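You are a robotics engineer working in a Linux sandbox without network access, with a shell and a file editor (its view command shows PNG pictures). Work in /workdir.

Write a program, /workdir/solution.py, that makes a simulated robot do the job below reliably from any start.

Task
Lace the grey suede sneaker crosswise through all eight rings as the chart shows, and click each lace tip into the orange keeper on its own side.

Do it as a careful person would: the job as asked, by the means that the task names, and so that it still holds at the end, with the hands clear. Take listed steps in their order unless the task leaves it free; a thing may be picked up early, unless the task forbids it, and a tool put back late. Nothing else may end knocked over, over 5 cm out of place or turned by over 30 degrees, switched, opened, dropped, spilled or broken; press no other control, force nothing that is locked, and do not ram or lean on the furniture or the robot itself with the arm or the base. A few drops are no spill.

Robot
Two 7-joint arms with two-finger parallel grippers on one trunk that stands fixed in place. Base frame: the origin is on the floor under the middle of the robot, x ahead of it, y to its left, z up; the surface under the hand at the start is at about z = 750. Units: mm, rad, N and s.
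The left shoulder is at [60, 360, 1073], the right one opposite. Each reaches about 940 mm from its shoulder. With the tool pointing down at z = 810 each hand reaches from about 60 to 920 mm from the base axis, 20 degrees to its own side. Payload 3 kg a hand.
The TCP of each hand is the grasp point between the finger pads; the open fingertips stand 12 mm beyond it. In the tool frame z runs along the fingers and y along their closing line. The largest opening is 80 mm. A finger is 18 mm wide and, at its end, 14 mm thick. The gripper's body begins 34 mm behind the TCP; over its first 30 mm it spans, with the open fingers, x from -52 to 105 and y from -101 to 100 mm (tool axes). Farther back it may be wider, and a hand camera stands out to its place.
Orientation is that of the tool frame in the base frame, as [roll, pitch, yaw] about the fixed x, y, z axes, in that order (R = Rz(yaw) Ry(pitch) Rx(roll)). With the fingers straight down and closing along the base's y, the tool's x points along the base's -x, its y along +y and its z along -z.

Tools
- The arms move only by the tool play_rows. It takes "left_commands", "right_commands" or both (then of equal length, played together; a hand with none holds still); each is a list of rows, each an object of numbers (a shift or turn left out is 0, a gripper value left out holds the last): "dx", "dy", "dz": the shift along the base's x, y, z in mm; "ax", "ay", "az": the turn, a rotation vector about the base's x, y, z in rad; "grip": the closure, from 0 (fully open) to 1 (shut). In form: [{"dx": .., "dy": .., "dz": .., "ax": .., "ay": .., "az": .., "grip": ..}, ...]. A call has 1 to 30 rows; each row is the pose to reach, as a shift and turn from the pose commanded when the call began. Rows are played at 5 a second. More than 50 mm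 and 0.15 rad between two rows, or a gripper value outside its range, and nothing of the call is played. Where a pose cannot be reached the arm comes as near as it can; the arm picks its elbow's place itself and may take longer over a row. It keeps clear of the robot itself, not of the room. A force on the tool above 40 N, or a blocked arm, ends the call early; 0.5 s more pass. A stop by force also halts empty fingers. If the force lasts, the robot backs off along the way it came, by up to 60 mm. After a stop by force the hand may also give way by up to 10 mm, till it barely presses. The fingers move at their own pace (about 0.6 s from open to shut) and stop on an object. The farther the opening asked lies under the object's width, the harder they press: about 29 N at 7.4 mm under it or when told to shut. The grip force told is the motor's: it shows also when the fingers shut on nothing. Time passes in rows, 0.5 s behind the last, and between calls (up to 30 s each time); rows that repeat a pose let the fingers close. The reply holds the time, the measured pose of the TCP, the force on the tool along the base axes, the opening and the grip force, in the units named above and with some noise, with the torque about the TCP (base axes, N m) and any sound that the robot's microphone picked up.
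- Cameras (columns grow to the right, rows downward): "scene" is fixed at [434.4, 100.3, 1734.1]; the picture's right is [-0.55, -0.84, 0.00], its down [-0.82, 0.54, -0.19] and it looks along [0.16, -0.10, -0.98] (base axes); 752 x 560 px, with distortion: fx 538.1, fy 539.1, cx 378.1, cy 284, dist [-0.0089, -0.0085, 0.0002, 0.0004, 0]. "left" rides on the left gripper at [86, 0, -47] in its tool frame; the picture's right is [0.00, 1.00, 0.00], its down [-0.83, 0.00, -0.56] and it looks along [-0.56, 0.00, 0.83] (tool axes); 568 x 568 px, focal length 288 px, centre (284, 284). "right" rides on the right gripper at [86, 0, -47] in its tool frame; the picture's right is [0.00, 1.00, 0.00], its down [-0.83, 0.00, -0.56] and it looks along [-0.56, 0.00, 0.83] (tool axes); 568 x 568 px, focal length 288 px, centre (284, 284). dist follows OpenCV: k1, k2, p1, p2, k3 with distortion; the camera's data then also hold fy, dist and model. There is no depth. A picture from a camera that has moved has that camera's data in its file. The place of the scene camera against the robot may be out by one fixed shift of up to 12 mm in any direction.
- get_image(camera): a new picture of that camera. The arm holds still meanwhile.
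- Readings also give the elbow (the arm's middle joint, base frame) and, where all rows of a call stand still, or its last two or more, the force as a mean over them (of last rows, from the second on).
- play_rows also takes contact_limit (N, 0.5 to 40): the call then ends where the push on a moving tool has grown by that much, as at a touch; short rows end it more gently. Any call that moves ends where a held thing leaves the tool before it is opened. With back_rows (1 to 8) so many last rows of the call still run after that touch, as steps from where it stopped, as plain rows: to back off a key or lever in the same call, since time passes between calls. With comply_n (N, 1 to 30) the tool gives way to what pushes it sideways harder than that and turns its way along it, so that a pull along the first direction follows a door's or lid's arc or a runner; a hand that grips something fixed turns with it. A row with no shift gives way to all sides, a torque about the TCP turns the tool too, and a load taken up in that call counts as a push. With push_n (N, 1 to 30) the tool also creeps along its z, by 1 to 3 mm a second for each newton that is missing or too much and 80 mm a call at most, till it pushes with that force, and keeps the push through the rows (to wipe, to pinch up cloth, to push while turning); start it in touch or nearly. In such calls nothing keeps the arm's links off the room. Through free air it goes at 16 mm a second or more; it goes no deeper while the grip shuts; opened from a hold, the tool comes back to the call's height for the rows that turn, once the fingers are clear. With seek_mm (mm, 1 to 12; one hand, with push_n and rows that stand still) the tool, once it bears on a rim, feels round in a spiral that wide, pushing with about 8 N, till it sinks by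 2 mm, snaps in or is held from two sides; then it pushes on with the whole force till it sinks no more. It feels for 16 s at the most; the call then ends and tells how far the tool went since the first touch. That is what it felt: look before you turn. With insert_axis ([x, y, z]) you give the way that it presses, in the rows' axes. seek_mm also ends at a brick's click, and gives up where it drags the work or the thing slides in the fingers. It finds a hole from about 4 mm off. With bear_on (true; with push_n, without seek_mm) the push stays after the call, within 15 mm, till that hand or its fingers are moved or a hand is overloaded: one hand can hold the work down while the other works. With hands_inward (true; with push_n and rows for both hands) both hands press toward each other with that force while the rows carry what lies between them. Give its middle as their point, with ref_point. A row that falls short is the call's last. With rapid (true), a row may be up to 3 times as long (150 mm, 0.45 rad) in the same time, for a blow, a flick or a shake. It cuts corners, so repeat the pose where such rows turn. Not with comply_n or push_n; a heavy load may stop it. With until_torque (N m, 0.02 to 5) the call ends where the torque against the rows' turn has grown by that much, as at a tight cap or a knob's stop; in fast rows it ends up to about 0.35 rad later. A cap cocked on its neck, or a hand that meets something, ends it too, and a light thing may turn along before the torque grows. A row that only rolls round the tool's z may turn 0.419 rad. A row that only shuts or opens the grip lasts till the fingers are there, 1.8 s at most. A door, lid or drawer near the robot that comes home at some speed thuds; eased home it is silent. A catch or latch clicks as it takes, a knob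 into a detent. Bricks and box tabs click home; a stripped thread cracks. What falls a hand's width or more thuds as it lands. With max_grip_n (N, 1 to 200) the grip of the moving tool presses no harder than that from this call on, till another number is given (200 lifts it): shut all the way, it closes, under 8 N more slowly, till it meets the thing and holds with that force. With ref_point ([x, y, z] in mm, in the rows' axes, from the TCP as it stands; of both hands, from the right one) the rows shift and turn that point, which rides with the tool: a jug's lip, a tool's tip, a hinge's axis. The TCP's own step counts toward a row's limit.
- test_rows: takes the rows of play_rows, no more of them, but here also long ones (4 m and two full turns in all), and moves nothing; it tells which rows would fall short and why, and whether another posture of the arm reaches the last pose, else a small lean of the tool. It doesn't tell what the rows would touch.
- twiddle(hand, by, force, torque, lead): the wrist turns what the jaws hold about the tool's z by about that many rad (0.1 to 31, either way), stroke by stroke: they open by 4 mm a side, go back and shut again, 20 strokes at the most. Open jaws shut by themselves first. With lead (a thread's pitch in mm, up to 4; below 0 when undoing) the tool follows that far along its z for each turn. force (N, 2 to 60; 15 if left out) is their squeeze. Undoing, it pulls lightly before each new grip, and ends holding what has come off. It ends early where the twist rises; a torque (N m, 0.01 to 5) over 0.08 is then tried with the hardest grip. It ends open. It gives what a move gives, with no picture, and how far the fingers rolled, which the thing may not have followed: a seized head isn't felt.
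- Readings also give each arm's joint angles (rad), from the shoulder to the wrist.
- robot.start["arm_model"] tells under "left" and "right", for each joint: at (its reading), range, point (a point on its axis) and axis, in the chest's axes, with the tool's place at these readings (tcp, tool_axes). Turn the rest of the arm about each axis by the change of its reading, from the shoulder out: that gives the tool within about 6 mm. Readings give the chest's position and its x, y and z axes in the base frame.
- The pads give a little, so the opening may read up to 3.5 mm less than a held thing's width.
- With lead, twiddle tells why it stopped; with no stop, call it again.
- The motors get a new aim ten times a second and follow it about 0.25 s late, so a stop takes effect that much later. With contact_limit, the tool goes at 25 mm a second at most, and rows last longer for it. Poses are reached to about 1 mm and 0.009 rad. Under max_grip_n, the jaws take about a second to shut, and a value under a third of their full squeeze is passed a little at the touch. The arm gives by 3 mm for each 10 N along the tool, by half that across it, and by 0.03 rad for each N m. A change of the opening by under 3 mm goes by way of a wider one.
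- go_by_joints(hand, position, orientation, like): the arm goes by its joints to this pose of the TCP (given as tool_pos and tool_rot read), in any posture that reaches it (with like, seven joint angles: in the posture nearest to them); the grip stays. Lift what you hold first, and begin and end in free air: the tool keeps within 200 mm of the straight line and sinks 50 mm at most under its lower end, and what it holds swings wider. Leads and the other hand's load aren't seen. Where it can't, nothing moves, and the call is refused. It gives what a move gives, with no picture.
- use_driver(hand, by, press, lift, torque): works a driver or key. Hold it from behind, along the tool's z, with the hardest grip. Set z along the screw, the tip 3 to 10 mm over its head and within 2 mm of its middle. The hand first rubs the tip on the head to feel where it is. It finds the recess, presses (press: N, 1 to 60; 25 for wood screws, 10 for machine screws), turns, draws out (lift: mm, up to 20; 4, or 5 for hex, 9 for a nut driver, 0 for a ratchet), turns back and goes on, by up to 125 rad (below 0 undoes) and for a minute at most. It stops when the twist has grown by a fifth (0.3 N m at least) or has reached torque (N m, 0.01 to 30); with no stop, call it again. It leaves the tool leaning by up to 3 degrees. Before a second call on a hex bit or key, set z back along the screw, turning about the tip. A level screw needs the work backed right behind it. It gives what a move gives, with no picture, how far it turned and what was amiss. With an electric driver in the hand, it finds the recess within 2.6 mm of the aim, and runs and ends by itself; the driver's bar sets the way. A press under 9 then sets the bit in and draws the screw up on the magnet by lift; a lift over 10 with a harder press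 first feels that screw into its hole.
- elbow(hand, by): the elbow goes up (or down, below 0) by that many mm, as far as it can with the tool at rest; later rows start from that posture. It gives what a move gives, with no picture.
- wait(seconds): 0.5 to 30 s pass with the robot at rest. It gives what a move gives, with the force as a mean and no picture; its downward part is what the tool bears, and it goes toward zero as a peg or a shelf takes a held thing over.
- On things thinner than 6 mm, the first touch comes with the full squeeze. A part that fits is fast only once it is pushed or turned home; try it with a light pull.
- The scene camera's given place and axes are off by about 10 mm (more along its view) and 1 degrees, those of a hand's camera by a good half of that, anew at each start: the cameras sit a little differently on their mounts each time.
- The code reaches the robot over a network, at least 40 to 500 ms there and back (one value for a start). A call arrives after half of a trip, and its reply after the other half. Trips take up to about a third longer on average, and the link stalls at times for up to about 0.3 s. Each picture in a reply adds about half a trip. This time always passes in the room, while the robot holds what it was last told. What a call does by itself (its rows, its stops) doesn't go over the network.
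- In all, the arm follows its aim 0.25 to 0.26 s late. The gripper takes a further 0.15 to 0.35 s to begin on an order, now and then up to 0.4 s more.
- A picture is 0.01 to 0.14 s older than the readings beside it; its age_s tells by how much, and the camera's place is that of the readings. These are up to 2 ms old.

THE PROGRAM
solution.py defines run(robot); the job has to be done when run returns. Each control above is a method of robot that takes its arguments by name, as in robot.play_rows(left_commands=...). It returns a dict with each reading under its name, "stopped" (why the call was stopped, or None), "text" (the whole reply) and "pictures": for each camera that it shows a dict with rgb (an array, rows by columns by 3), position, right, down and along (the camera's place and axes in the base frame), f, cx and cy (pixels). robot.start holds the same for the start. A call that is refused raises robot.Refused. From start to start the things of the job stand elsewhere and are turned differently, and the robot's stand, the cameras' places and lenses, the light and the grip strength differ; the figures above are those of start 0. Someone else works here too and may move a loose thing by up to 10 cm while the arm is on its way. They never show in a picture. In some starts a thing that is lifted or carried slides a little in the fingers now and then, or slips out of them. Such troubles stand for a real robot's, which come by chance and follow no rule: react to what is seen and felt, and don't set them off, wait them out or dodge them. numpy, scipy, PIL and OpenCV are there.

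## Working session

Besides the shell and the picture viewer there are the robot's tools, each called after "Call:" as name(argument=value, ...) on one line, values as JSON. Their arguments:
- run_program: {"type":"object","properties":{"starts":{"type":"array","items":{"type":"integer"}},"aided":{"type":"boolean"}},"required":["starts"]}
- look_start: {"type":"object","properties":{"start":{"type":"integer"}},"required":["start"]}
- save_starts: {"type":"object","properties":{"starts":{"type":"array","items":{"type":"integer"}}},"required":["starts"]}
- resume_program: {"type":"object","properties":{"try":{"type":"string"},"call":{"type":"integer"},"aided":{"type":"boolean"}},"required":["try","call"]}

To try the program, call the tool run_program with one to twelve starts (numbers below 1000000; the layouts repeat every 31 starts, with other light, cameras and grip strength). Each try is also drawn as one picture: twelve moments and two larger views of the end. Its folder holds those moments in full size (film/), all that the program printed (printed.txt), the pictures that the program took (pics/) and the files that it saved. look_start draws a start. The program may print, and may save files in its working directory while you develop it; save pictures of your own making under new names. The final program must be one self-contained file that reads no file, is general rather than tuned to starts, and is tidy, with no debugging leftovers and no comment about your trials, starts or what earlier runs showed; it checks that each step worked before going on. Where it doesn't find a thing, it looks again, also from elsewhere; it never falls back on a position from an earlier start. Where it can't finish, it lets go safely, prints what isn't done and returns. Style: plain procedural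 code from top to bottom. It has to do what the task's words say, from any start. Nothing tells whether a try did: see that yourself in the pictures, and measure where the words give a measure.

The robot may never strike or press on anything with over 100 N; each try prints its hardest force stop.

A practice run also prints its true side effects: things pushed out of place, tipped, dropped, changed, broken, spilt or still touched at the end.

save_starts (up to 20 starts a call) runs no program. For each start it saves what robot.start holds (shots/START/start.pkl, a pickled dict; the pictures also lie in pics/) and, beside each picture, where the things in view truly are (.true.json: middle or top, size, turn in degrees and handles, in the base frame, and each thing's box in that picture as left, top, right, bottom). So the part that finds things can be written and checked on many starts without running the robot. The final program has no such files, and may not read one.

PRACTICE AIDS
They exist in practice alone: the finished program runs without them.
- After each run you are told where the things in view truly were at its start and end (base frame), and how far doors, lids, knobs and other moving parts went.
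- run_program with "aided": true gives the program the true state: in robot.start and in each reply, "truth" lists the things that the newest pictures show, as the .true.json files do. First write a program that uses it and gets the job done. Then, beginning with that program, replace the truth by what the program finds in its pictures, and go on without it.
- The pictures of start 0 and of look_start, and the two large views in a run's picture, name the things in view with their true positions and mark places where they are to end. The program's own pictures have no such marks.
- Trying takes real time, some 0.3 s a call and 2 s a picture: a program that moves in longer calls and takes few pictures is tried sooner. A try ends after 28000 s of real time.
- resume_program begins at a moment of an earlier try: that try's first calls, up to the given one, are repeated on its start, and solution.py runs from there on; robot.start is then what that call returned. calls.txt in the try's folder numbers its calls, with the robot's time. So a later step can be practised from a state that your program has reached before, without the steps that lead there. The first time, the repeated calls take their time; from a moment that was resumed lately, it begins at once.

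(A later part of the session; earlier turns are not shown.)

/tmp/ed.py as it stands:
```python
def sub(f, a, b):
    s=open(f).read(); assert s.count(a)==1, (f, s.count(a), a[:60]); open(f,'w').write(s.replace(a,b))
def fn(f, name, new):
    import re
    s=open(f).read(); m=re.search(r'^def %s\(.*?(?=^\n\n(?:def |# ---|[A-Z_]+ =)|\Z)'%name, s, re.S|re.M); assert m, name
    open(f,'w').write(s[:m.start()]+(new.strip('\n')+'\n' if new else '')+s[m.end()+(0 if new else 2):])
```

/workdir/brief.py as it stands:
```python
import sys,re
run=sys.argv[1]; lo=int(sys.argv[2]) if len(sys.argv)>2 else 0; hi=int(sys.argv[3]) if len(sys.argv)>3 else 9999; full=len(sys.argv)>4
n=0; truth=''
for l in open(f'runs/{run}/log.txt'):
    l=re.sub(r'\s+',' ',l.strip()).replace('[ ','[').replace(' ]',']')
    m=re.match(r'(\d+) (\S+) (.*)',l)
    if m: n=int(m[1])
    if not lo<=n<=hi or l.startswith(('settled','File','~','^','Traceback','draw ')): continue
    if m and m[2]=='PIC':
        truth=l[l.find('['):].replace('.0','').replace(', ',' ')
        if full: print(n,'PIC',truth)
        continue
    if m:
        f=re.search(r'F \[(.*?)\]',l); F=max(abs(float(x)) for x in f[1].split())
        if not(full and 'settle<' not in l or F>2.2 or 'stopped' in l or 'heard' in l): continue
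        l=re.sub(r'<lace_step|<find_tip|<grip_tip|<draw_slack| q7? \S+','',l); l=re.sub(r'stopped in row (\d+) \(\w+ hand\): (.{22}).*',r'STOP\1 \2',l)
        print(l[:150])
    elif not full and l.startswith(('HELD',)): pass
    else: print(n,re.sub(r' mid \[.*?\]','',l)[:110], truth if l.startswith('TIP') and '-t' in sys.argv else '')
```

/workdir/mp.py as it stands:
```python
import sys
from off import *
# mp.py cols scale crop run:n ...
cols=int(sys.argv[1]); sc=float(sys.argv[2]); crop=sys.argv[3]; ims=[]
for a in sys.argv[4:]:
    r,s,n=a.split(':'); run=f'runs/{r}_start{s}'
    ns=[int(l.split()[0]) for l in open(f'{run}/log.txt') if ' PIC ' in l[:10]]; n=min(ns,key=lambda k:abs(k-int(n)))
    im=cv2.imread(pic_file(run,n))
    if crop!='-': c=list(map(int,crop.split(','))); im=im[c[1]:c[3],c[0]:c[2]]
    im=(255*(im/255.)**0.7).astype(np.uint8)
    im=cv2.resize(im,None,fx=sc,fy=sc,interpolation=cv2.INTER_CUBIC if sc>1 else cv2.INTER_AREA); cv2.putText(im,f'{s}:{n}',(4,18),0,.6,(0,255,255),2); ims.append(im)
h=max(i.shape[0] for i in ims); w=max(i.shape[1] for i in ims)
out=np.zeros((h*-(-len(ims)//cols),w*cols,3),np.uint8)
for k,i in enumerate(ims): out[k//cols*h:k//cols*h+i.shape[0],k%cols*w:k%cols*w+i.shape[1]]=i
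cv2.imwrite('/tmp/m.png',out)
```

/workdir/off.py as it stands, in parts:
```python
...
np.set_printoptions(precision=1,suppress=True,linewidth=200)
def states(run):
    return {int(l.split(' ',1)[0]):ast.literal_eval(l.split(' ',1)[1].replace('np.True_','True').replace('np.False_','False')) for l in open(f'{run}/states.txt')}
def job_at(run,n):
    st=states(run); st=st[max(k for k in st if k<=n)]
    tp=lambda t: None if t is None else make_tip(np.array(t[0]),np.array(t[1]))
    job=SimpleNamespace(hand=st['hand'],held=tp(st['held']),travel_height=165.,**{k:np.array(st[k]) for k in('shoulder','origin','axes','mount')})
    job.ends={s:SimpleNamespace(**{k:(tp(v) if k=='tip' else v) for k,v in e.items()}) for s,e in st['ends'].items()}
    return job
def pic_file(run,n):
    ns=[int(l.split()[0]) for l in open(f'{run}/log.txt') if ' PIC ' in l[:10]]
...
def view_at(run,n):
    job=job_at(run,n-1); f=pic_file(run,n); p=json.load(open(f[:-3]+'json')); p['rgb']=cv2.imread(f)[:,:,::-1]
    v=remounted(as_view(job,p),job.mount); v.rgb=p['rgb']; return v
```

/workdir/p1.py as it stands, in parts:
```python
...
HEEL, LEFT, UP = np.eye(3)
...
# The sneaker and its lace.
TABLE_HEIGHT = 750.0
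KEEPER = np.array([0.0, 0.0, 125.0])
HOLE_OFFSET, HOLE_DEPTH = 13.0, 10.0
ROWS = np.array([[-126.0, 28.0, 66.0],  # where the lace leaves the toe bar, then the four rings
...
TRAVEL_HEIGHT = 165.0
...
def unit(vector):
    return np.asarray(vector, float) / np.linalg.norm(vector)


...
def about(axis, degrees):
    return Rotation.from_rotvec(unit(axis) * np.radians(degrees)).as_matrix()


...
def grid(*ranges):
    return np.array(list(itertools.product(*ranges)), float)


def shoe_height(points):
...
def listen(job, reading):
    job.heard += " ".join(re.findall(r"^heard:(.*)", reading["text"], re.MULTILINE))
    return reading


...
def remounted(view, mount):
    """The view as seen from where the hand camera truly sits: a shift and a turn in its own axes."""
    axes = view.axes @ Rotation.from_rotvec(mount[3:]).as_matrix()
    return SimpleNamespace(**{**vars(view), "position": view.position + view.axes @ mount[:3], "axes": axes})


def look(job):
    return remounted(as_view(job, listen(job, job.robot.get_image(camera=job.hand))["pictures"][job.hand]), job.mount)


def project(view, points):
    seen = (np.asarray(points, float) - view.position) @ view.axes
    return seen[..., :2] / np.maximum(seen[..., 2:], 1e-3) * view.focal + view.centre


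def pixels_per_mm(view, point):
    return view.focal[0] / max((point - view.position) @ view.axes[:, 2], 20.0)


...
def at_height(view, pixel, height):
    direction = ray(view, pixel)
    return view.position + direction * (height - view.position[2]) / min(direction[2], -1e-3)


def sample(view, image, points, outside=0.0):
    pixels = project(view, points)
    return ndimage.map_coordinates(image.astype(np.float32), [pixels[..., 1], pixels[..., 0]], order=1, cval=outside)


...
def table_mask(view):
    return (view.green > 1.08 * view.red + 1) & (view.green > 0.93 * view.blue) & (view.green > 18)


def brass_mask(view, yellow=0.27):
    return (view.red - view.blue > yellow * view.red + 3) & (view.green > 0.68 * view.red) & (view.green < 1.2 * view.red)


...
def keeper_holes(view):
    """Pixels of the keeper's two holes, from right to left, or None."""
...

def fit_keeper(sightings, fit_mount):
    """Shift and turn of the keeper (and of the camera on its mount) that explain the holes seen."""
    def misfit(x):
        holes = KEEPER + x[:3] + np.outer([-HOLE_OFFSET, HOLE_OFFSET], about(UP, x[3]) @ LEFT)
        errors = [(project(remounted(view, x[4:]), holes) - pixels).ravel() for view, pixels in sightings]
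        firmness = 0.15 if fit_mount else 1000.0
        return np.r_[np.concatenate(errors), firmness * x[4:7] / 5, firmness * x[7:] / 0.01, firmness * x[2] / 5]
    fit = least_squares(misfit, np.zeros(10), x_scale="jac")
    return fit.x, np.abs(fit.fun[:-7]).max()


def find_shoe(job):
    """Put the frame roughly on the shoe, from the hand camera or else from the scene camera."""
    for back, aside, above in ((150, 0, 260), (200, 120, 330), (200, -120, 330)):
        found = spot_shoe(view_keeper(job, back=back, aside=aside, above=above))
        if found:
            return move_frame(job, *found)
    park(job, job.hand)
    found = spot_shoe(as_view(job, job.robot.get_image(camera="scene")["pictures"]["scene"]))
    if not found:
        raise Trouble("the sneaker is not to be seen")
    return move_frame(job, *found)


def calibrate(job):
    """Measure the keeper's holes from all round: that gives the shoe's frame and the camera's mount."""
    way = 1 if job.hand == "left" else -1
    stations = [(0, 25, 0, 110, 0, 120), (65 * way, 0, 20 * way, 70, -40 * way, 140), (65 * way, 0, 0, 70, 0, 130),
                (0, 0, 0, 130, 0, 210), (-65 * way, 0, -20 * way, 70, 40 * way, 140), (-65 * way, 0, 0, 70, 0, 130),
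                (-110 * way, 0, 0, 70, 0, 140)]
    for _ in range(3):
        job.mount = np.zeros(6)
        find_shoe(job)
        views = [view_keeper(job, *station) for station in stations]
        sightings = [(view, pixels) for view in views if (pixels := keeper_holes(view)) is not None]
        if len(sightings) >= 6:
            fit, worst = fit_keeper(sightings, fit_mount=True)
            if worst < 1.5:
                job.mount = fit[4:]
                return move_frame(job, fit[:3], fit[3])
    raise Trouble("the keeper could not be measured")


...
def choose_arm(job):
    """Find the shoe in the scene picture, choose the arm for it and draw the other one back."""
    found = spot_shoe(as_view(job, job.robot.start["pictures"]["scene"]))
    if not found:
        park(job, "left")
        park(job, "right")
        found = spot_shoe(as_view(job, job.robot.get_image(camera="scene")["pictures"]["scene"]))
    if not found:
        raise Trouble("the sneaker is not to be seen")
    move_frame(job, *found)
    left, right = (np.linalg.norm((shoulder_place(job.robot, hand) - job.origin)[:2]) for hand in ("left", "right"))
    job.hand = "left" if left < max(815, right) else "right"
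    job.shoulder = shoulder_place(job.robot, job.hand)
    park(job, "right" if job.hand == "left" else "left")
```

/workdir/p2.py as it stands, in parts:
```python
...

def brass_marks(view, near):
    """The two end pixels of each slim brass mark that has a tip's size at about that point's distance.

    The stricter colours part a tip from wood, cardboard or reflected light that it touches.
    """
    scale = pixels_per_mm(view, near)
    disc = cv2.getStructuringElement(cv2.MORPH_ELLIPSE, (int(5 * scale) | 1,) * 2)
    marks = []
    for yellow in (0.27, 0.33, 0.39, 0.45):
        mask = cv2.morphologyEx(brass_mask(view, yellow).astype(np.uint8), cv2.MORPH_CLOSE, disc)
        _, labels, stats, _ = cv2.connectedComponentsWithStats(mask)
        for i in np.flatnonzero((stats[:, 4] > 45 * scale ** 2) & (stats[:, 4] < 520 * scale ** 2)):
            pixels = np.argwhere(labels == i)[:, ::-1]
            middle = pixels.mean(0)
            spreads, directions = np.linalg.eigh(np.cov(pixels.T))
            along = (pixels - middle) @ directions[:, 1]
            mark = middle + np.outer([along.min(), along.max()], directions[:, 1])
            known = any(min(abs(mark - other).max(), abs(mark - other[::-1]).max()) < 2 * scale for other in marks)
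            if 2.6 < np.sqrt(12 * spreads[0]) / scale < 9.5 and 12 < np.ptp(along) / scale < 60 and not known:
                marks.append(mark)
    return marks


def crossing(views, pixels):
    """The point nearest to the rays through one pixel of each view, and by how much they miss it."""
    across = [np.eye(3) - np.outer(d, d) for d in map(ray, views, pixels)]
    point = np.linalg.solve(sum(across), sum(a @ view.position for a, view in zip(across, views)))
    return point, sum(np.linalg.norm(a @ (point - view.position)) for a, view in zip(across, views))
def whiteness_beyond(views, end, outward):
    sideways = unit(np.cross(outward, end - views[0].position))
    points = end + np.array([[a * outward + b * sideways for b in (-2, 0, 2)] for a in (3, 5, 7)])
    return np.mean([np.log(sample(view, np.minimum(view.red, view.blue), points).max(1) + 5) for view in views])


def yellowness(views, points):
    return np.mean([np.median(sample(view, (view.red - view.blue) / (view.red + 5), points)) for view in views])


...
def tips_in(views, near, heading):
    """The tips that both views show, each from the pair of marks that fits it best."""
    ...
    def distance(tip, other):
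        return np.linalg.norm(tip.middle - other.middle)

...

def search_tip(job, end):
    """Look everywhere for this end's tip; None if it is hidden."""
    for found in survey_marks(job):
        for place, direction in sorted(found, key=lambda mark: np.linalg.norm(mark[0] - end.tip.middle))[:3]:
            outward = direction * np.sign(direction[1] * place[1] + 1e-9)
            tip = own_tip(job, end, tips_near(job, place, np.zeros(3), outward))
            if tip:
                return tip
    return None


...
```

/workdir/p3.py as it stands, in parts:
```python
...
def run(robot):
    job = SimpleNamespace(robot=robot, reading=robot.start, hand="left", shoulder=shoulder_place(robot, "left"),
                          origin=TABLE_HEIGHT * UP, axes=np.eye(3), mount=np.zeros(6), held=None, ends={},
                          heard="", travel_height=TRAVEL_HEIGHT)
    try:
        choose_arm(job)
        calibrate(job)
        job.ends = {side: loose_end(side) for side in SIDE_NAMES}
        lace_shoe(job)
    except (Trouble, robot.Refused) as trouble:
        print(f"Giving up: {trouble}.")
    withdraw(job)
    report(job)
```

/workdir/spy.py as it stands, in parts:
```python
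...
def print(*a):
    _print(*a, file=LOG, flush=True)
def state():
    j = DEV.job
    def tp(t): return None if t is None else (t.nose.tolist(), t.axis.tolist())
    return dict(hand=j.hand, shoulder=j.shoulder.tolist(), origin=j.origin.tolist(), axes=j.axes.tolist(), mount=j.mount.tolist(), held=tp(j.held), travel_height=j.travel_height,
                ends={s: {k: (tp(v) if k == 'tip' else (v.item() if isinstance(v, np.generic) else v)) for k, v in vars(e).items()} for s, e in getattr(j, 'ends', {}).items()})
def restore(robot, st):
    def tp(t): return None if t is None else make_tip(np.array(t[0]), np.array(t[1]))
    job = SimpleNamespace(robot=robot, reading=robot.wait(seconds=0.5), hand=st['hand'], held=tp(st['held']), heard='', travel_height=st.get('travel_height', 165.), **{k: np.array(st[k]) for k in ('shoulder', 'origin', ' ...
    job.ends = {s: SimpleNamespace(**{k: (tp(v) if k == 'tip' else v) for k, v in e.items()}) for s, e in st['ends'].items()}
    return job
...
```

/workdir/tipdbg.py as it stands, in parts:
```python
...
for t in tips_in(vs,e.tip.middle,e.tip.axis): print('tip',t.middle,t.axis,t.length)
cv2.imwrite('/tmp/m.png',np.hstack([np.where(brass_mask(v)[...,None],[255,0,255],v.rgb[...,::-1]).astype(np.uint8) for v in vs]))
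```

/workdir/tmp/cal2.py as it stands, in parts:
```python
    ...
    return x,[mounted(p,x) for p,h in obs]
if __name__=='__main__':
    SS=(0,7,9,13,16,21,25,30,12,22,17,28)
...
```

```bash
cd /workdir && cat /tmp/ed.py && for i in 1 2 3; do cp p$i.py old/p${i}_031.py; done && cat > /tmp/e1.py <<'E'
import sys; sys.path.insert(0,'/tmp')
from ed import *
sub('p1.py','''TABLE_HEIGHT = 750.0
''','''TABLE_HEIGHT = 750.0
TABLE_COLOUR = np.array([0.81, 1.0, 0.865], np.float32)
''')
fn('p1.py','as_view','''def white_balance(picture):
    """The gains that take out a camera's colour cast; the greenest wide patch in its picture is the table."""
    colours = cv2.GaussianBlur(picture["rgb"].astype(np.float32), (0, 0), 3) + 1
    red, green, blue = colours.transpose(2, 0, 1)
    greenness = np.where(green > 25, green / np.sqrt(red * blue), 0)
    table = abs(greenness - np.percentile(greenness, 95)) < 0.05
    return TABLE_COLOUR / np.median(colours[table] / green[table, None], axis=0)


def as_view(job, reading, camera):
    picture = reading["pictures"][camera]
    axes = job.axes.T @ np.column_stack([picture["right"], picture["down"], picture["along"]])
    red, green, blue = cv2.GaussianBlur(picture["rgb"] * job.gains[camera], (0, 0), 0.6).transpose(2, 0, 1)
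    return SimpleNamespace(red=red, green=green, blue=blue, axes=axes,
                           position=job.axes.T @ (np.array(picture["position"], float) - job.origin),
                           focal=np.array([picture["f"], picture.get("fy", picture["f"])], float),
                           centre=np.array([picture["cx"], picture["cy"]], float) - 0.5)
''')
sub('p1.py','''as_view(job, listen(job, job.robot.get_image(camera=job.hand))["pictures"][job.hand])''','''as_view(job, listen(job, job.robot.get_image(camera=job.hand)), job.hand)''')
s=open('p1.py').read()
s=s.replace('''as_view(job, job.robot.get_image(camera="scene")["pictures"]["scene"])''','''as_view(job, job.robot.get_image(camera="scene"), "scene")''').replace('''as_view(job, job.robot.start["pictures"]["scene"])''','''as_view(job, job.robot.start, "scene")''')
open('p1.py','w').write(s)
sub('p3.py','''heard="", travel_height=TRAVEL_HEIGHT)''','''heard="", travel_height=TRAVEL_HEIGHT,
                          gains={camera: white_balance(picture) for camera, picture in robot.start["pictures"].items()})''')
fn('p1.py','fit_keeper','''def fit_keeper(sightings, height_spread):
    """Shift and turn of the keeper, and of the camera on its mount, that explain the holes seen; and the worst miss in pixels."""
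    def misfit(x):
        holes = KEEPER + x[:3] + np.outer([-HOLE_OFFSET, HOLE_OFFSET], about(UP, x[3]) @ LEFT)
        errors = [(project(remounted(view, x[4:]), holes) - pixels).ravel() for view, pixels in sightings]
        return np.r_[np.concatenate(errors), 0.15 * np.r_[x[4:7] / 5, x[7:] / 0.01, x[2] / height_spread]]
    fit = least_squares(misfit, np.zeros(10), x_scale="jac")
    return fit.x, np.abs(fit.fun[:-7]).max()
''')
sub('p1.py','''            fit, worst = fit_keeper(sightings, fit_mount=True)
''','''            fit, worst = fit_keeper(sightings, height_spread=5)
            if abs(job.origin[2] + fit[2] - TABLE_HEIGHT) < 2.5:
                # The pictures bear out the given height of the table, which is the finer measure.
                fit, worst = fit_keeper(sightings, height_spread=0.1)
''')
E
python3 /tmp/e1.py && grep -n "fit_keeper" p*.py && python3 - <<'E'
import re
s=open('/workdir/off.py').read()
s=s.replace("    return job\n","""    job.gains=gains(run)
    return job
import functools
@functools.cache
def gains(run):
    return {c:white_balance({'rgb':cv2.imread(f'{run}/pics/000_{c}.png')[:,:,::-1]}) if WB else np.ones(3,np.float32) for c in ('scene','left','right')}
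WB=True
""",1).replace("as_view(job,p)","as_view(job,{'pictures':{job.hand:p}},job.hand)").replace("def states(run):","import functools\n@functools.cache\ndef states(run):")
open('/workdir/off.py','w').write(s)
s=open('/workdir/spy.py').read()
s=s.replace("travel_height=j.travel_height,","travel_height=j.travel_height, gains={c: g.tolist() for c, g in j.gains.items()},").replace("    job.ends = {s: SimpleNamespace(**{k: (tp(v)","    job.gains = {c: np.array(g, np.float32) for c, g in st['gains'].items()}\n    job.ends = {s: SimpleNamespace(**{k: (tp(v)")
open('/workdir/spy.py','w').write(s)
E
cat mk2.py; cat > /tmp/cal.py <<'E'
import sys; sys.path.insert(0,'/workdir')
from off import *
for run in sorted(glob.glob('runs/031_*')):
    ns=[int(l.split()[0]) for l in open(run+'/log.txt') if ' PIC view_keeper<calibrate' in l]
    vs=[view_at(run,n) for n in ns]; S=[(v,p) for v in vs if (p:=keeper_holes(v)) is not None]
    a,wa=fit_keeper(S,5); b,wb=fit_keeper(S,0.1)
    print(run[5:],gains(run)[job_at(run,20).hand]*100,len(S),'z %.1f %.1f'%(a[2],b[2]),'%.2f %.2f'%(wa,wb),'dxy',(b-a)[:2],'dmount',(b-a)[4:7],(b-a)[7:]*1000)
E
python3 /tmp/cal.py
```

```text
def sub(f, a, b):
    s=open(f).read(); assert s.count(a)==1, (f, s.count(a), a[:60]); open(f,'w').write(s.replace(a,b))
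def fn(f, name, new):
    import re
    s=open(f).read(); m=re.search(r'^def %s\(.*?(?=^\n\n(?:def |# ---|[A-Z_]+ =)|\Z)'%name, s, re.S|re.M); assert m, name
    open(f,'w').write(s[:m.start()]+(new.strip('\n')+'\n' if new else '')+s[m.end()+(0 if new else 2):])
p1.py:431:def fit_keeper(sightings, height_spread):
p1.py:466:            fit, worst = fit_keeper(sightings, height_spread=5)
p1.py:469:                fit, worst = fit_keeper(sightings, height_spread=0.1)
# mk2.py RUN:CALL ...   dev build that resumes the job from any of these moments (picked by the clock)
import sys,re
from off import states
sts={}
for a in sys.argv[1:]:
    r,c=a.split(':'); c=int(c); st=states('runs/'+r)
    t=float(next(l.split()[1] for l in open(f'runs/{r}/calls.txt') if l.split()[0]==str(c)))
    sts[t]=st[max(k for k in st if k<=c)]
s=open('p1.py').read()+open('p2.py').read()+open('p3.py').read().replace('def run(robot)','def main(robot)')
s+=f'''

STS = {sts!r}
def main(robot):
    job = restore(robot, STS[min(STS, key=lambda t: abs(t - robot.start["clock"]))])
    lace_shoe(job)
    withdraw(job)
    report(job)
'''+open('spy.py').read()
open('solution.py','w').write(s)
031_start33 [ 98.6 100.   99.7] 7 z 0.5 0.1 0.28 0.26 dxy [0. 0.] dmount [ 0.  -0.1  0.1] [ 0.6 -0.   0. ]
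031_start35 [ 97.9 100.  104.2] 7 z -0.3 -0.1 0.19 0.15 dxy [-0. -0.] dmount [-0.   0.1 -0.1] [-0.3  0.  -0.1]
031_start36 [ 92.9 100.  106.6] 7 z 0.4 0.1 0.31 0.29 dxy [0. 0.] dmount [ 0.  -0.1  0.1] [ 0.3 -0.   0.1]
031_start37 [ 96.6 100.  106. ] 7 z 0.1 0.0 0.38 0.37 dxy [0. 0.] dmount [-0. -0.  0.] [ 0.1 -0.   0. ]
031_start39 [102.6 100.  100.4] 7 z -0.1 -0.0 0.31 0.31 dxy [-0. -0.] dmount [ 0.  0. -0.] [-0.1 -0.   0. ]
031_start41 [101.3 100.  100.6] 7 z -0.1 -0.0 0.26 0.26 dxy [-0. -0.] dmount [-0.  0. -0.] [-0.1 -0.  -0. ]
031_start42 [104.4 100.   96.7] 7 z -0.9 -0.1 0.37 0.42 dxy [-0.  0.] dmount [-0.   0.3 -0.2] [-0.9  0.2 -0.1]
031_start46 [ 99.4 100.   98. ] 7 z -0.5 -0.1 0.54 0.57 dxy [-0. -0.] dmount [-0.   0.1 -0.1] [-0.6  0.1 -0.1]
031_start49 [101.9 100.   95.5] 7 z -0.1 -0.0 0.33 0.32 dxy [-0. -0.] dmount [-0.  0. -0.] [-0.1  0.  -0. ]
031_start50 [113.4 100.   92.7] 7 z 0.7 0.1 0.41 0.46 dxy [0. 0.] dmount [-0.  -0.2  0.2] [0.7 0.1 0.1]
031_start51 [ 96.3 100.  110.9] 7 z -1.3 -0.2 0.54 0.48 dxy [-0.1  0. ] dmount [-0.1  0.4 -0.3] [-0.9  0.4 -0.1]
031_start54 [101.3 100.   99.3] 7 z -0.3 -0.0 0.24 0.26 dxy [-0. -0.] dmount [-0.   0.1 -0.1] [-0.3 -0.  -0. ]
```

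```bash
cd /workdir && cat > /tmp/e2.py <<'E'
import sys; sys.path.insert(0,'/tmp')
from ed import *
sub('p1.py','abs(job.origin[2] + fit[2] - TABLE_HEIGHT) < 2.5','abs(fit[2]) < 2.5')
fn('p2.py','brass_marks','''def brass_marks(view, near):
    """The two end pixels of each slim brass mark that has a tip's size at about that point's distance.

    The stricter colours part a tip from wood, cardboard or reflected light that it touches;
    two patches in line may be one tip with lace across it.
    """
    scale = pixels_per_mm(view, near)
    disc = cv2.getStructuringElement(cv2.MORPH_ELLIPSE, (int(5 * scale) | 1,) * 2)
    marks = []
    for yellow in (0.27, 0.33, 0.39, 0.45):
        mask = cv2.morphologyEx(brass_mask(view, yellow).astype(np.uint8), cv2.MORPH_CLOSE, disc)
        _, labels, stats, centres = cv2.connectedComponentsWithStats(mask)
        areas = stats[:, 4] / scale ** 2
        halves = itertools.combinations(np.flatnonzero((areas > 15) & (areas < 130)), 2)
        patches = [[i] for i in np.flatnonzero((areas > 45) & (areas < 520))]
        patches += [[i, j] for i, j in halves if areas[i] + areas[j] > 45 and np.linalg.norm(centres[i] - centres[j]) < 30 * scale]
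        for patch in patches:
            pixels = np.argwhere(np.isin(labels, patch))[:, ::-1]
            middle = pixels.mean(0)
            spreads, directions = np.linalg.eigh(np.cov(pixels.T))
            along = (pixels - middle) @ directions[:, 1]
            mark = middle + np.outer([along.min(), along.max()], directions[:, 1])
            known = any(min(abs(mark - other).max(), abs(mark - other[::-1]).max()) < 2 * scale for other in marks)
            if 2.6 < np.sqrt(12 * spreads[0]) / scale < 9.5 and 12 < np.ptp(along) / scale < 60 and not known:
                marks.append(mark)
    return marks
''')
E
python3 /tmp/e2.py; cat > /tmp/reg.py <<'E'
# tip detection on every saved pair of tips_near pictures, against the truth
import sys,re; sys.path.insert(0,'/workdir')
import off
from off import *
from multiprocessing import Pool
off.WB=int(sys.argv[1])
def do(run):
    L=[l for l in open(run+'/log.txt') if ' PIC ' in l[:10]]; out=[]; i=0
    while i<len(L)-1:
        if 'PIC tips_near' in L[i] and 'PIC tips_near' in L[i+1]:
            a,b=int(L[i].split()[0]),int(L[i+1].split()[0]); tr=[np.array(c[0]) for c in ast.literal_eval(L[i+1][L[i+1].index('['):])]; i+=2
            vs=[view_at(run,a),view_at(run,b)]; job=job_at(run,b-1)
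            c=(vs[0].position+vs[1].position)/2; c=c+vs[0].axes[:,2]*[1,1,0]*110
            e=min(job.ends.values(),key=lambda e:np.linalg.norm((e.tip.middle-c)[:2]))
            want=[t for t in tr if np.linalg.norm((t-c)[:2])<60 and t[2]>-5 and not(t[2]>125)]
            if not want and 'search_tip' not in L[i-1]: continue
            near=want[0] if want else e.tip.middle
            tips=tips_in(vs,near,e.tip.axis)
            false=[t for t in tips if min([np.linalg.norm(t.middle-q) for q in tr]+[99])>12]
            err=min([np.linalg.norm(t.middle-near) for t in tips]+[99]) if want else 0
            out.append((run[5:],b,err,len(false)))
        else: i+=1
    return out
if __name__=='__main__':
    R=sum(Pool().map(do,sorted(glob.glob('runs/031_*')+glob.glob('runs/022_*'))),[])
    e=np.array([r[2] for r in R]); print(len(R),'median',np.median(e[e>0]),'>2.5:',(e>2.5).sum(),'>12:',(e>12).sum(),'false',sum(r[3]>0 for r in R))
    print(' '.join(f'{r[0][:3]}:{r[0][9:]}:{r[1]}={r[2]:.0f}'+'f'*r[3] for r in R if r[2]>3.5 or r[3]))
E
nproc; cp p2.py /tmp/p2new.py; cp old/p2_031.py p2.py; time python3 /tmp/reg.py 0; cp /tmp/p2new.py p2.py; python3 /tmp/reg.py 1
```

```text
2
779 median 1.661127811671539 >2.5: 95 >12: 28 false 88
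022:0:72=4 022:0:163=1f 022:0:184=1f 022:0:241=18f 022:0:245=99 022:0:249=4 022:0:253=3f 022:0:257=2f 022:12:66=4 022:12:385=3f 022:12:410=4 022:12:414=4 022:12:461=2f 022:12:547=3f 022:12:576=3f 022:25:254=99 022:25:330=99 022:25:334=99 022:3:231=1f 022:3:252=2f 022:3:494=1f 022:3:544=2f 022:7:234=1f 022:7:343=99 022:7:347=99 022:7:431=7 022:7:447=99 022:7:559=8f 022:7:567=1f 022:7:596=1ff 022:7:619=1f 022:7:680=0f 022:9:212=2f 022:9:244=1f 022:9:266=99 022:9:270=99 022:9:274=9 022:9:278=1ff 022:9:282=2f 022:9:443=1f 022:9:505=3f 022:9:595=2f 022:9:646=99 022:9:650=99 022:9:654=99 022:9:658=2f 031:33:183=2f 031:33:240=1f 031:33:309=1ff 031:33:313=1ff 031:33:367=2f 031:33:371=2f 031:33:461=2f 031:33:488=1f 031:35:74=2f 031:35:78=2f 031:35:217=2f 031:35:235=1f 031:35:314=2f 031:35:399=1f 031:36:165=2f 031:36:319=4 031:36:417=2f 031:36:438=78ff 031:36:442=1f 031:36:446=2fff 031:36:495=2f 031:36:522=99 031:36:526=99 031:36:600=0f 031:37:166=2f 031:37:269=1f 031:37:273=1f 031:37:429=2f 031:37:459=2f 031:37:620=1f 031:39:444=99 031:39:546=2f 031:39:651=99 031:41:159=1f 031:41:214=2f 031:41:236=1f 031:41:455=1f 031:41:561=1f 031:41:582=2f 031:42:244=3f 031:42:248=3f 031:42:326=2f 031:42:376=2f 031:46:160=3f 031:46:184=2f 031:46:237=2f 031:46:241=2f 031:46:306=2f 031:46:359=2f 031:46:416=74f 031:46:478=3f 031:49:509=68f 031:49:513=99 031:50:251=2f 031:50:285=2f 031:50:403=99 031:50:407=99 031:50:411=99 031:50:415=99 031:50:425=99 031:50:524=51f 031:50:704=2f 031:51:75=4 031:51:125=99 031:51:377=1f 031:51:515=1f 031:51:538=2ff 031:51:564=1ff 031:54:133=1f 031:54:240=2f 031:54:244=2f 031:54:317=1f 031:54:474=2f 031:54:478=2f
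779 median 1.6546406088625814 >2.5: 91 >12: 24 false 104
022:0:72=4 022:0:130=1f 022:0:163=1f 022:0:184=1f 022:0:241=18f 022:0:245=99 022:0:249=4 022:0:253=2f 022:0:257=2f 022:12:66=4 022:12:228=2f 022:12:385=3f 022:12:410=4 022:12:414=4 022:12:461=2f 022:12:547=3f 022:12:572=3f 022:12:576=3f 022:25:254=99 022:25:330=99 022:25:334=99 022:3:231=1f 022:3:252=2f 022:3:544=2f 022:7:74=1ff 022:7:234=1f 022:7:238=1f 022:7:343=99 022:7:347=99 022:7:431=7 022:7:447=99 022:7:559=8f 022:7:567=1f 022:7:596=1ff 022:7:619=1f 022:7:680=0f 022:9:266=99 022:9:270=99 022:9:274=9 022:9:278=1f 022:9:282=2f 022:9:443=1f 022:9:646=99 022:9:650=99 022:9:654=99 031:33:183=2f 031:33:219=0f 031:33:236=1f 031:33:240=1f 031:33:309=1f 031:33:313=1f 031:33:367=2f 031:33:371=2f 031:33:461=2f 031:33:465=2f 031:33:484=2f 031:33:488=1f 031:35:74=2f 031:35:78=2f 031:36:161=1f 031:36:218=1f 031:36:319=4f 031:36:323=0f 031:36:327=1f 031:36:438=99 031:36:442=1ffff 031:36:446=2ff 031:36:495=2f 031:36:522=99 031:36:526=99 031:37:166=2f 031:37:269=1f 031:37:273=1f 031:37:429=2f 031:37:459=2f 031:37:463=1f 031:37:499=1fff 031:37:620=1f 031:39:79=1f 031:39:233=1f 031:39:282=1f 031:39:444=99 031:39:546=1f 031:39:651=99 031:41:72=2ff 031:41:76=1f 031:41:159=1f 031:41:236=1f 031:41:455=1f 031:41:557=1f 031:41:561=1f 031:41:582=2f 031:42:194=1f 031:42:244=3f 031:42:248=3f 031:42:322=2f 031:42:326=2f 031:42:376=2f 031:42:462=1f 031:46:160=3f 031:46:184=2f 031:46:237=2f 031:46:241=2f 031:46:306=2f 031:46:359=2f 031:46:416=75f 031:46:478=3f 031:49:509=68f 031:49:513=99 031:50:52=2f 031:50:56=2f 031:50:136=2f 031:50:251=2f 031:50:285=2f 031:50:307=2f 031:50:403=99 031:50:407=1f 031:50:425=1f 031:50:524=51f 031:50:704=2f 031:51:75=4 031:51:125=99 031:51:515=1ff 031:51:538=2ff 031:51:564=1f 031:54:133=1f 031:54:244=2f 031:54:317=1f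 031:54:474=2f 031:54:478=2f 031:54:502=1f 031:54:506=1f
real	0m47.149s
user	1m11.996s
sys	0m3.593s
```

```bash
cd /workdir && sed -e 's/out.append((run\[5:\],b,err,len(false)))/out+=[(run[5:],b,t.middle,t.length,t.misfit,t.middle[2]<shoe_height(t.middle+grid(range(-30,31,10),range(-30,31,10),(0,))).max()+30,np.linalg.norm(t.middle-near)) for t in false]; GOOD.append(0)/' -e '/^    e=np.array/,$d' /tmp/reg.py > /tmp/reg2.py && sed -i 's/^off.WB=.*/off.WB=1; GOOD=[]/' /tmp/reg2.py && cat >> /tmp/reg2.py <<'E'
    R=[r for r in R if r[5]]; print(len(R))
    for r in R: print(r[0],r[1],r[2].round(),'len %.0f misfit %.1f dist %.0f'%(r[3],r[4],r[6]))
E
python3 /tmp/reg2.py 1
```

```text
73
022_start0 130 [-86.  78.  25.] len 33 misfit 7.3 dist 74
022_start0 163 [  0.  11. 129.] len 22 misfit 15.1 dist 72
022_start0 184 [ 42. -39.  99.] len 29 misfit 10.0 dist 151
022_start0 241 [-52. 156.  17.] len 32 misfit 9.3 dist 18
022_start0 253 [66. -4. 85.] len 33 misfit 7.4 dist 221
022_start0 257 [55. 17. 91.] len 32 misfit 5.6 dist 202
022_start12 228 [  8. -15. 126.] len 17 misfit 20.1 dist 59
022_start12 461 [ -6. -11. 129.] len 19 misfit 18.1 dist 68
022_start12 547 [ 44. -34.  97.] len 25 misfit 12.8 dist 156
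022_start3 231 [  7. -13. 126.] len 19 misfit 20.4 dist 58
022_start3 252 [ 46.  48. 101.] len 22 misfit 18.7 dist 150
022_start3 544 [-179. -250.    2.] len 28 misfit 8.7 dist 113
022_start7 74 [ -51. -278.    2.] len 21 misfit 16.0 dist 98
022_start7 234 [ -6. -14. 127.] len 20 misfit 22.4 dist 51
022_start7 238 [ -8. -17. 125.] len 19 misfit 21.3 dist 51
022_start7 559 [ 40. -40.  99.] len 32 misfit 5.2 dist 152
022_start7 567 [ 40. -34.  97.] len 24 misfit 15.2 dist 158
022_start9 278 [55. 21. 93.] len 33 misfit 3.7 dist 192
022_start9 282 [53. 17. 93.] len 27 misfit 10.3 dist 194
022_start9 443 [ -7. -20. 123.] len 19 misfit 22.3 dist 71
031_start33 183 [ 37. -34.  97.] len 23 misfit 15.0 dist 157
031_start33 219 [  1. -11. 129.] len 21 misfit 18.7 dist 53
031_start33 236 [ 35.  42. 100.] len 33 misfit 4.5 dist 154
031_start33 240 [48. 38. 97.] len 23 misfit 13.0 dist 160
031_start33 461 [ -3.  24. 120.] len 20 misfit 21.5 dist 56
031_start33 465 [  3.  11. 128.] len 21 misfit 17.4 dist 52
031_start33 484 [ 36. -41.  99.] len 31 misfit 8.0 dist 155
031_start33 488 [ 41. -32.  96.] len 29 misfit 7.9 dist 162
031_start36 161 [  2.  12. 127.] len 21 misfit 15.6 dist 72
031_start36 218 [ 10. -19. 123.] len 17 misfit 21.1 dist 59
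031_start36 319 [-225.  187.    2.] len 21 misfit 17.3 dist 79
031_start36 323 [-224.  190.    2.] len 20 misfit 17.7 dist 80
031_start36 327 [-225.  186.    2.] len 19 misfit 20.1 dist 78
031_start37 166 [  4.  13. 128.] len 18 misfit 20.0 dist 75
031_start37 269 [39. 42. 98.] len 33 misfit 6.1 dist 151
031_start37 273 [53. 30. 94.] len 30 misfit 7.0 dist 162
031_start37 429 [ 63. -10.  89.] len 31 misfit 9.6 dist 210
031_start37 459 [ -7. -14. 128.] len 22 misfit 17.4 dist 70
031_start37 463 [-10. -17. 127.] len 19 misfit 18.1 dist 69
031_start39 79 [-125. -283.   17.] len 34 misfit 5.6 dist 90
031_start39 233 [ -5. -18. 125.] len 19 misfit 21.2 dist 53
031_start39 282 [ -73. -290.    2.] len 27 misfit 9.6 dist 167
031_start39 546 [  4.  10. 131.] len 18 misfit 23.3 dist 53
031_start41 72 [-107. -247.    3.] len 30 misfit 6.8 dist 63
031_start41 76 [-108. -247.    3.] len 28 misfit 8.6 dist 63
031_start41 159 [  5.  14. 126.] len 20 misfit 16.8 dist 77
031_start41 236 [52. 33. 96.] len 25 misfit 13.6 dist 163
031_start41 455 [ 10.  19. 125.] len 18 misfit 19.3 dist 60
031_start42 194 [ 50. -26.  93.] len 28 misfit 9.1 dist 241
031_start42 244 [ 39.  41. 100.] len 33 misfit 5.1 dist 151
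031_start42 248 [ 44.  42. 100.] len 33 misfit 5.5 dist 152
031_start42 322 [-164.  224.    2.] len 20 misfit 17.3 dist 99
031_start42 376 [66. -3. 87.] len 32 misfit 8.6 dist 208
031_start42 462 [  4.  -0. 126.] len 31 misfit 5.4 dist 44
031_start46 160 [  6.  14. 127.] len 17 misfit 20.6 dist 75
031_start46 237 [40. 38. 98.] len 33 misfit 6.9 dist 153
031_start46 241 [45. 41. 99.] len 34 misfit 4.0 dist 154
031_start49 509 [-65. 189.  29.] len 29 misfit 7.7 dist 68
031_start50 52 [-185. -116.    3.] len 20 misfit 18.9 dist 143
031_start50 56 [-187. -114.    2.] len 19 misfit 19.0 dist 143
031_start50 251 [ 36. -45. 100.] len 22 misfit 16.5 dist 156
031_start50 285 [  6. -15. 124.] len 20 misfit 18.5 dist 59
031_start50 307 [39. 39. 98.] len 33 misfit 3.7 dist 160
031_start50 704 [ 43. -36.  97.] len 31 misfit 7.1 dist 159
031_start51 515 [-130. -314.    2.] len 27 misfit 9.1 dist 123
031_start51 538 [-141.  361.    2.] len 37 misfit 3.7 dist 76
031_start51 564 [-141.  358.    2.] len 33 misfit 5.1 dist 86
031_start54 133 [60.  1. 88.] len 22 misfit 14.4 dist 222
031_start54 244 [42. 35. 98.] len 36 misfit 1.9 dist 155
031_start54 474 [ 42. -41.  99.] len 31 misfit 7.4 dist 164
031_start54 478 [ 41. -43.  99.] len 30 misfit 8.0 dist 161
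031_start54 502 [ -98. -275.    2.] len 28 misfit 8.9 dist 120
031_start54 506 [-101. -275.    2.] len 28 misfit 9.0 dist 118
```

```bash
cd /workdir && python3 - <<'E'
s=open('/tmp/reg.py').read()
s=s.replace("out.append((run[5:],b,err,len(false)))","""
            for t in tips:
                if t.middle[2]>shoe_height(t.middle+grid(range(-30,31,10),range(-30,31,10),(0,))).max()+30: continue
                line=np.linspace(t.nose-3*t.axis,t.nose-(t.length-3)*t.axis,12)
                ys=[np.median(sample(v,(v.red-v.blue)/(v.red+5),line)) for v in vs]
                hue=np.mean([np.median(sample(v,v.green/(v.red+1),line)) for v in vs])
                side=np.cross(t.axis,UP); sd=[yellowness(vs,line+k*unit(side)) for k in (-6,6)]
                rear=t.nose-t.length*t.axis
                w=whiteness_beyond(vs,rear,-t.axis)-np.mean([np.log(np.median(sample(v,v.blue,line))+5) for v in vs])
                out.append((run[5:],b,any(t is f for f in false),t.misfit,np.mean(ys),hue,max(sd),w,whiteness_beyond(vs,rear,-t.axis)-whiteness_beyond(vs,t.nose,t.axis),*t.middle))""")
s=s[:s.index("    e=np.array")]+"    import pickle; pickle.dump(R,open('/tmp/feat.pkl','wb'))\n"
open('/tmp/reg3.py','w').write(s)
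E
python3 /tmp/reg3.py 1; python3 - <<'E'
import pickle,numpy as np
np.set_printoptions(precision=2,suppress=True,linewidth=200)
R=pickle.load(open('/tmp/feat.pkl','rb')); F=np.array([r[3:] for r in R]); f=np.array([r[2] for r in R])
print('misfit yellow hue side white dwhite')
print((~f).sum()); print(np.percentile(F[~f,:6],[0,0.5,2,10,50,90,98,99.5,100],axis=0))
print(f.sum()); print(np.percentile(F[f,:6],[0,2,10,50,90,98,100],axis=0))
import matplotlib; matplotlib.use('Agg'); import matplotlib.pyplot as P
fig,a=P.subplots(1,3,figsize=(14,4.5))
for ax,(i,j) in zip(a,((1,4),(0,4),(2,3))): ax.plot(F[~f,i],F[~f,j],'g.',ms=3); ax.plot(F[f,i],F[f,j],'rx')
P.tight_layout(); P.savefig('/tmp/m.png',dpi=80)
E
```

```text
misfit yellow hue side white dwhite
813
[[ 0.03  0.37  0.76 -0.1   0.08 -0.28]
 [ 0.2   0.37  0.77 -0.09  0.09  0.06]
 [ 0.29  0.39  0.77 -0.08  0.14  0.13]
 [ 0.47  0.42  0.79 -0.07  0.24  0.36]
 [ 0.97  0.51  0.81 -0.05  0.61  0.71]
 [ 1.91  0.55  0.87  0.01  1.07  0.97]
 [ 3.48  0.57  0.89  0.04  1.23  1.1 ]
 [ 5.47  0.58  0.91  0.07  1.27  2.07]
 [10.02  0.6   0.94  0.26  1.45  3.22]]
73
[[ 1.91  0.25  0.44 -0.05 -0.75 -0.52]
 [ 3.66  0.27  0.49 -0.03 -0.69 -0.26]
 [ 5.15  0.29  0.55  0.04 -0.48 -0.05]
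 [10.29  0.39  0.81  0.4   0.08  0.34]
 [20.53  0.59  0.9   0.67  0.74  2.55]
 [22.36  0.69  0.91  0.74  0.89  3.13]
 [23.29  0.76  0.92  0.78  1.4   3.26]]Traceback (most recent call last):
  File "<stdin>", line 7, in <module>
ModuleNotFoundError: No module named 'matplotlib'
```

```bash
cd /workdir && python3 - <<'E'
import pickle,numpy as np
np.set_printoptions(precision=2,suppress=True,linewidth=200)
R=pickle.load(open('/tmp/feat.pkl','rb')); F=np.array([r[3:] for r in R]); f=np.array([r[2] for r in R])
mis,y,hue,side,w,dw=F[:,:6].T
for name,rej in dict(side=side>0.45*y,hue=hue<0.72,y=y<0.33,w=w<0,mis=mis>12).items(): print(name,rej[f].sum(),rej[~f].sum())
rej=(side>0.45*y)|(hue<0.72)|(y<0.33)|(mis>14)
print('true rejected',[(R[i][0],R[i][1],F[i]) for i in np.flatnonzero(rej&~f)])
for i in np.flatnonzero(~rej&f): print(R[i][:2],F[i])
E
```

```text
side 53 2
hue 21 0
y 14 0
w 30 0
mis 36 0
true rejected [('031_start37', 620, array([   1.05,    0.55,    0.79,    0.26,    0.89,    0.7 , -125.72,  322.89,    2.5 ])), ('031_start46', 564, array([   1.22,    0.53,    0.82,    0.26,    0.91,    0.7 , -187.95,  288.49,    2.5 ]))]
('022_start0', 241) [  9.32   0.52   0.8   -0.05   0.73   0.77 -51.96 156.23  16.85]
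('031_start49', 509) [  7.7    0.54   0.82  -0.05   0.84   0.52 -64.96 188.53  28.52]
('031_start51', 564) [   5.14    0.33    0.89    0.08    0.26    2.95 -140.98  357.81    2.5 ]
```

```bash
cd /workdir && python3 - <<'E'
import pickle,numpy as np
np.set_printoptions(precision=2,suppress=True,linewidth=200)
R=pickle.load(open('/tmp/feat.pkl','rb')); F=np.array([r[3:] for r in R]); f=np.array([r[2] for r in R])
mis,y,hue,side,w,dw=F[:,:6].T
for nm,rej in (('a',(side>0.45*y)&(mis>3)|(hue<0.72)|(y<0.34)|(mis>14)),('b',(side>0.45*y)&(mis>3)|(y<0.34)|(mis>14)),('c',(side>0.65*y)|(y<0.34)|(mis>14))):
  print(nm,'true rejected',[(R[i][0],R[i][1],F[i]) for i in np.flatnonzero(rej&~f)])
  for i in np.flatnonzero(~rej&f): print(R[i][:2],F[i])
E
python3 mp.py 4 0.9 100,0,468,380 031:37:620 031:46:564 031:36:522 031:39:444 031:39:651 031:51:125 031:50:403 031:36:438
```

```text
a true rejected []
('022_start0', 241) [  9.32   0.52   0.8   -0.05   0.73   0.77 -51.96 156.23  16.85]
('031_start49', 509) [  7.7    0.54   0.82  -0.05   0.84   0.52 -64.96 188.53  28.52]
('031_start54', 244) [ 1.91  0.39  0.82  0.41 -0.35  0.85 41.9  35.5  98.33]
b true rejected []
('022_start0', 130) [  7.32   0.52   0.65   0.19   1.4    0.77 -85.65  78.03  24.74]
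('022_start0', 241) [  9.32   0.52   0.8   -0.05   0.73   0.77 -51.96 156.23  16.85]
('031_start49', 509) [  7.7    0.54   0.82  -0.05   0.84   0.52 -64.96 188.53  28.52]
('031_start54', 244) [ 1.91  0.39  0.82  0.41 -0.35  0.85 41.9  35.5  98.33]
c true rejected []
('022_start0', 130) [  7.32   0.52   0.65   0.19   1.4    0.77 -85.65  78.03  24.74]
('022_start0', 241) [  9.32   0.52   0.8   -0.05   0.73   0.77 -51.96 156.23  16.85]
('031_start49', 509) [  7.7    0.54   0.82  -0.05   0.84   0.52 -64.96 188.53  28.52]
```

View /tmp/m.png

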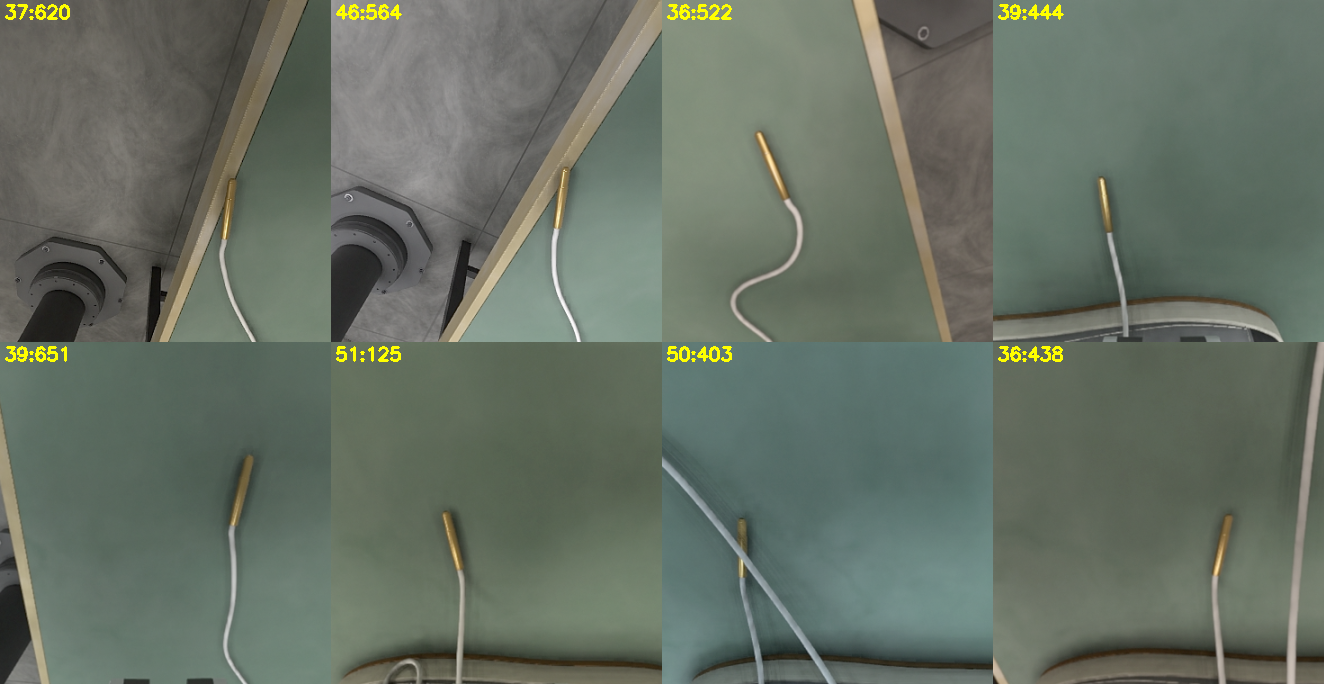

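```bash
cd /workdir && python3 brief.py 031_start37 620 632 f | cut -c1-120;  python3 brief.py 031_start46 564 574 f | cut -c1-120; python3 - <<'E'
import sys; sys.path.insert(0,'/workdir')
from off import *
import pickle
for s in (0,6,7,15,19,25):
    st=pickle.load(open(f'shots/{s}/start.pkl','rb'))
    job=SimpleNamespace(axes=np.eye(3),origin=750*UP,gains={'scene':white_balance(st['pictures']['scene'])})
    v=as_view(job,st,'scene'); m=table_mask(v); m=ndimage.binary_opening(m,iterations=3)
    P=np.array([at_height(v,p[::-1],0)[:2] for p in np.argwhere(m)[::7]],np.float32); r=cv2.minAreaRect(P); print(s,cv2.boxPoints(r).round().tolist())
E
python3 mp.py 3 3 230,130,390,300 031:37:618 031:37:620 031:46:564
```

```text
620 PIC [([-125 324 3] 90) ([-1 -12 133] 0)]
620 TIP 1 rings 4 nose [-125. 340.9 2.5] axis [4. 100. 0.] len 35.6 
621 t1278 free_spot<shift_tip<<genexpr> p [-75. 229.7 266.3] az 90 F [-0.6 1.3 0.] w 30.1 g 0.0
622 PIC [([-125 324 3] 90) ([-1 -12 133] 0)]
623 t1282 pinch p [-121.8 336. 26.9] az 87 F [0.3 0.1 0.1] w 11.9 g 0.1
625 t1286 lower_fingers<pinch p [-127.3 335.5 12.2] az 88 F [-0.8 -0.3 0.9] w 11.9 g 0.0
626 t1287 lower_fingers<pinch p [-127.5 335.6 12.3] az 88 F [-0.2 -0.2 1.2] w 11.8 g 0.0 STOP2 the force on the tool 
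627 t1288 pinch p [-127.7 336.4 12.2] az 88 F [-0.6 -1.3 2.5] w 4.1 g 40.6
628 t1290 pinch p [-127.7 336.4 12.2] az 88 F [-0.6 -0.5 2.7] w 4.1 g 39.6
628 HELD [4.6 0. 9.7] [100. 0. -0.] 
629 t1297 shift_tip<<genexpr><free_tip p [-126.5 335.6 159.6] az 88 F [0. -0.4 -0.2] w 4.1 g 40.0
630 t1301 shift_tip<<genexpr><free_tip p [-125.2 336.1 240.4] az 88 F [0.8 0.8 -1.2] w 4.1 g 40.0
631 t1309 lay_down<shift_tip<<genexpr> p [-55.9 170.8 230.2] az 101 F [0.7 0.1 0.1] w 4.1 g 39.7
632 t1317 lay_down<shift_tip<<genexpr> p [-57.2 177.8 61.] az 102 F [0.1 -0.5 -0.8] w 4.1 g 39.8
564 PIC [([-186 289 4] 90) ([1 -13 134] 0)]
564 TIP 1 rings 4 nose [-192.8 305.8 2.5] axis [-27. 96. 0.] len 35.6 
565 t1317 free_spot<shift_tip<<genexpr> p [-74.6 229.6 266.7] az 90 F [-0.1 -0.3 -0.4] w 30.3 g 0.1
566 PIC [([-186 289 4] 90) ([1 -13 134] 0)]
567 t1322 pinch p [-184.8 274.4 26.1] az 136 F [0.5 0.5 -1.] w 22.0 g 0.0
568 t1325 lower_fingers<pinch p [-184.8 275.5 14.5] az 136 F [-0.2 -0. -0.2] w 22.0 g 0.0
569 t1326 lower_fingers<pinch p [-183.7 275.3 13.4] az 136 F [0.7 0.2 1.1] w 22.0 g 0.0
570 t1328 set_opening<pinch p [-183.6 275.3 13.5] az 136 F [-0.5 -0.6 -0.6] w 10.9 g 0.0
571 t1329 lower_fingers<pinch p [-183.8 275.3 12.9] az 136 F [0. 0.5 0.9] w 10.9 g 0.1 STOP3 the force on the tool 
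572 t1332 pinch p [-183.9 275.4 12.9] az 136 F [0.3 0.8 -0.6] w 4.2 g 8.8
573 t1333 pinch p [-183.9 275.4 12.9] az 136 F [0.1 -0.4 0.2] w 4.0 g 38.5
573 HELD [31.9 0. 10.5] [100. 0. 0.] 
574 t1340 shift_tip<<genexpr><free_tip p [-183.9 275. 161.1] az 136 F [0.3 0.3 0.2] w 4.0 g 38.1
0 [[244.0, -109.0], [715.0, -584.0], [1529.0, 223.0], [1058.0, 698.0]]
6 [[275.0, -83.0], [747.0, -555.0], [1695.0, 390.0], [1223.0, 863.0]]
7 [[319.0, -237.0], [789.0, -715.0], [1402.0, -113.0], [932.0, 365.0]]
15 [[261.0, -109.0], [745.0, -591.0], [1416.0, 82.0], [932.0, 564.0]]
19 [[307.0, -72.0], [796.0, -538.0], [1480.0, 181.0], [991.0, 646.0]]
25 [[347.0, -252.0], [832.0, -736.0], [1742.0, 176.0], [1256.0, 660.0]]
```

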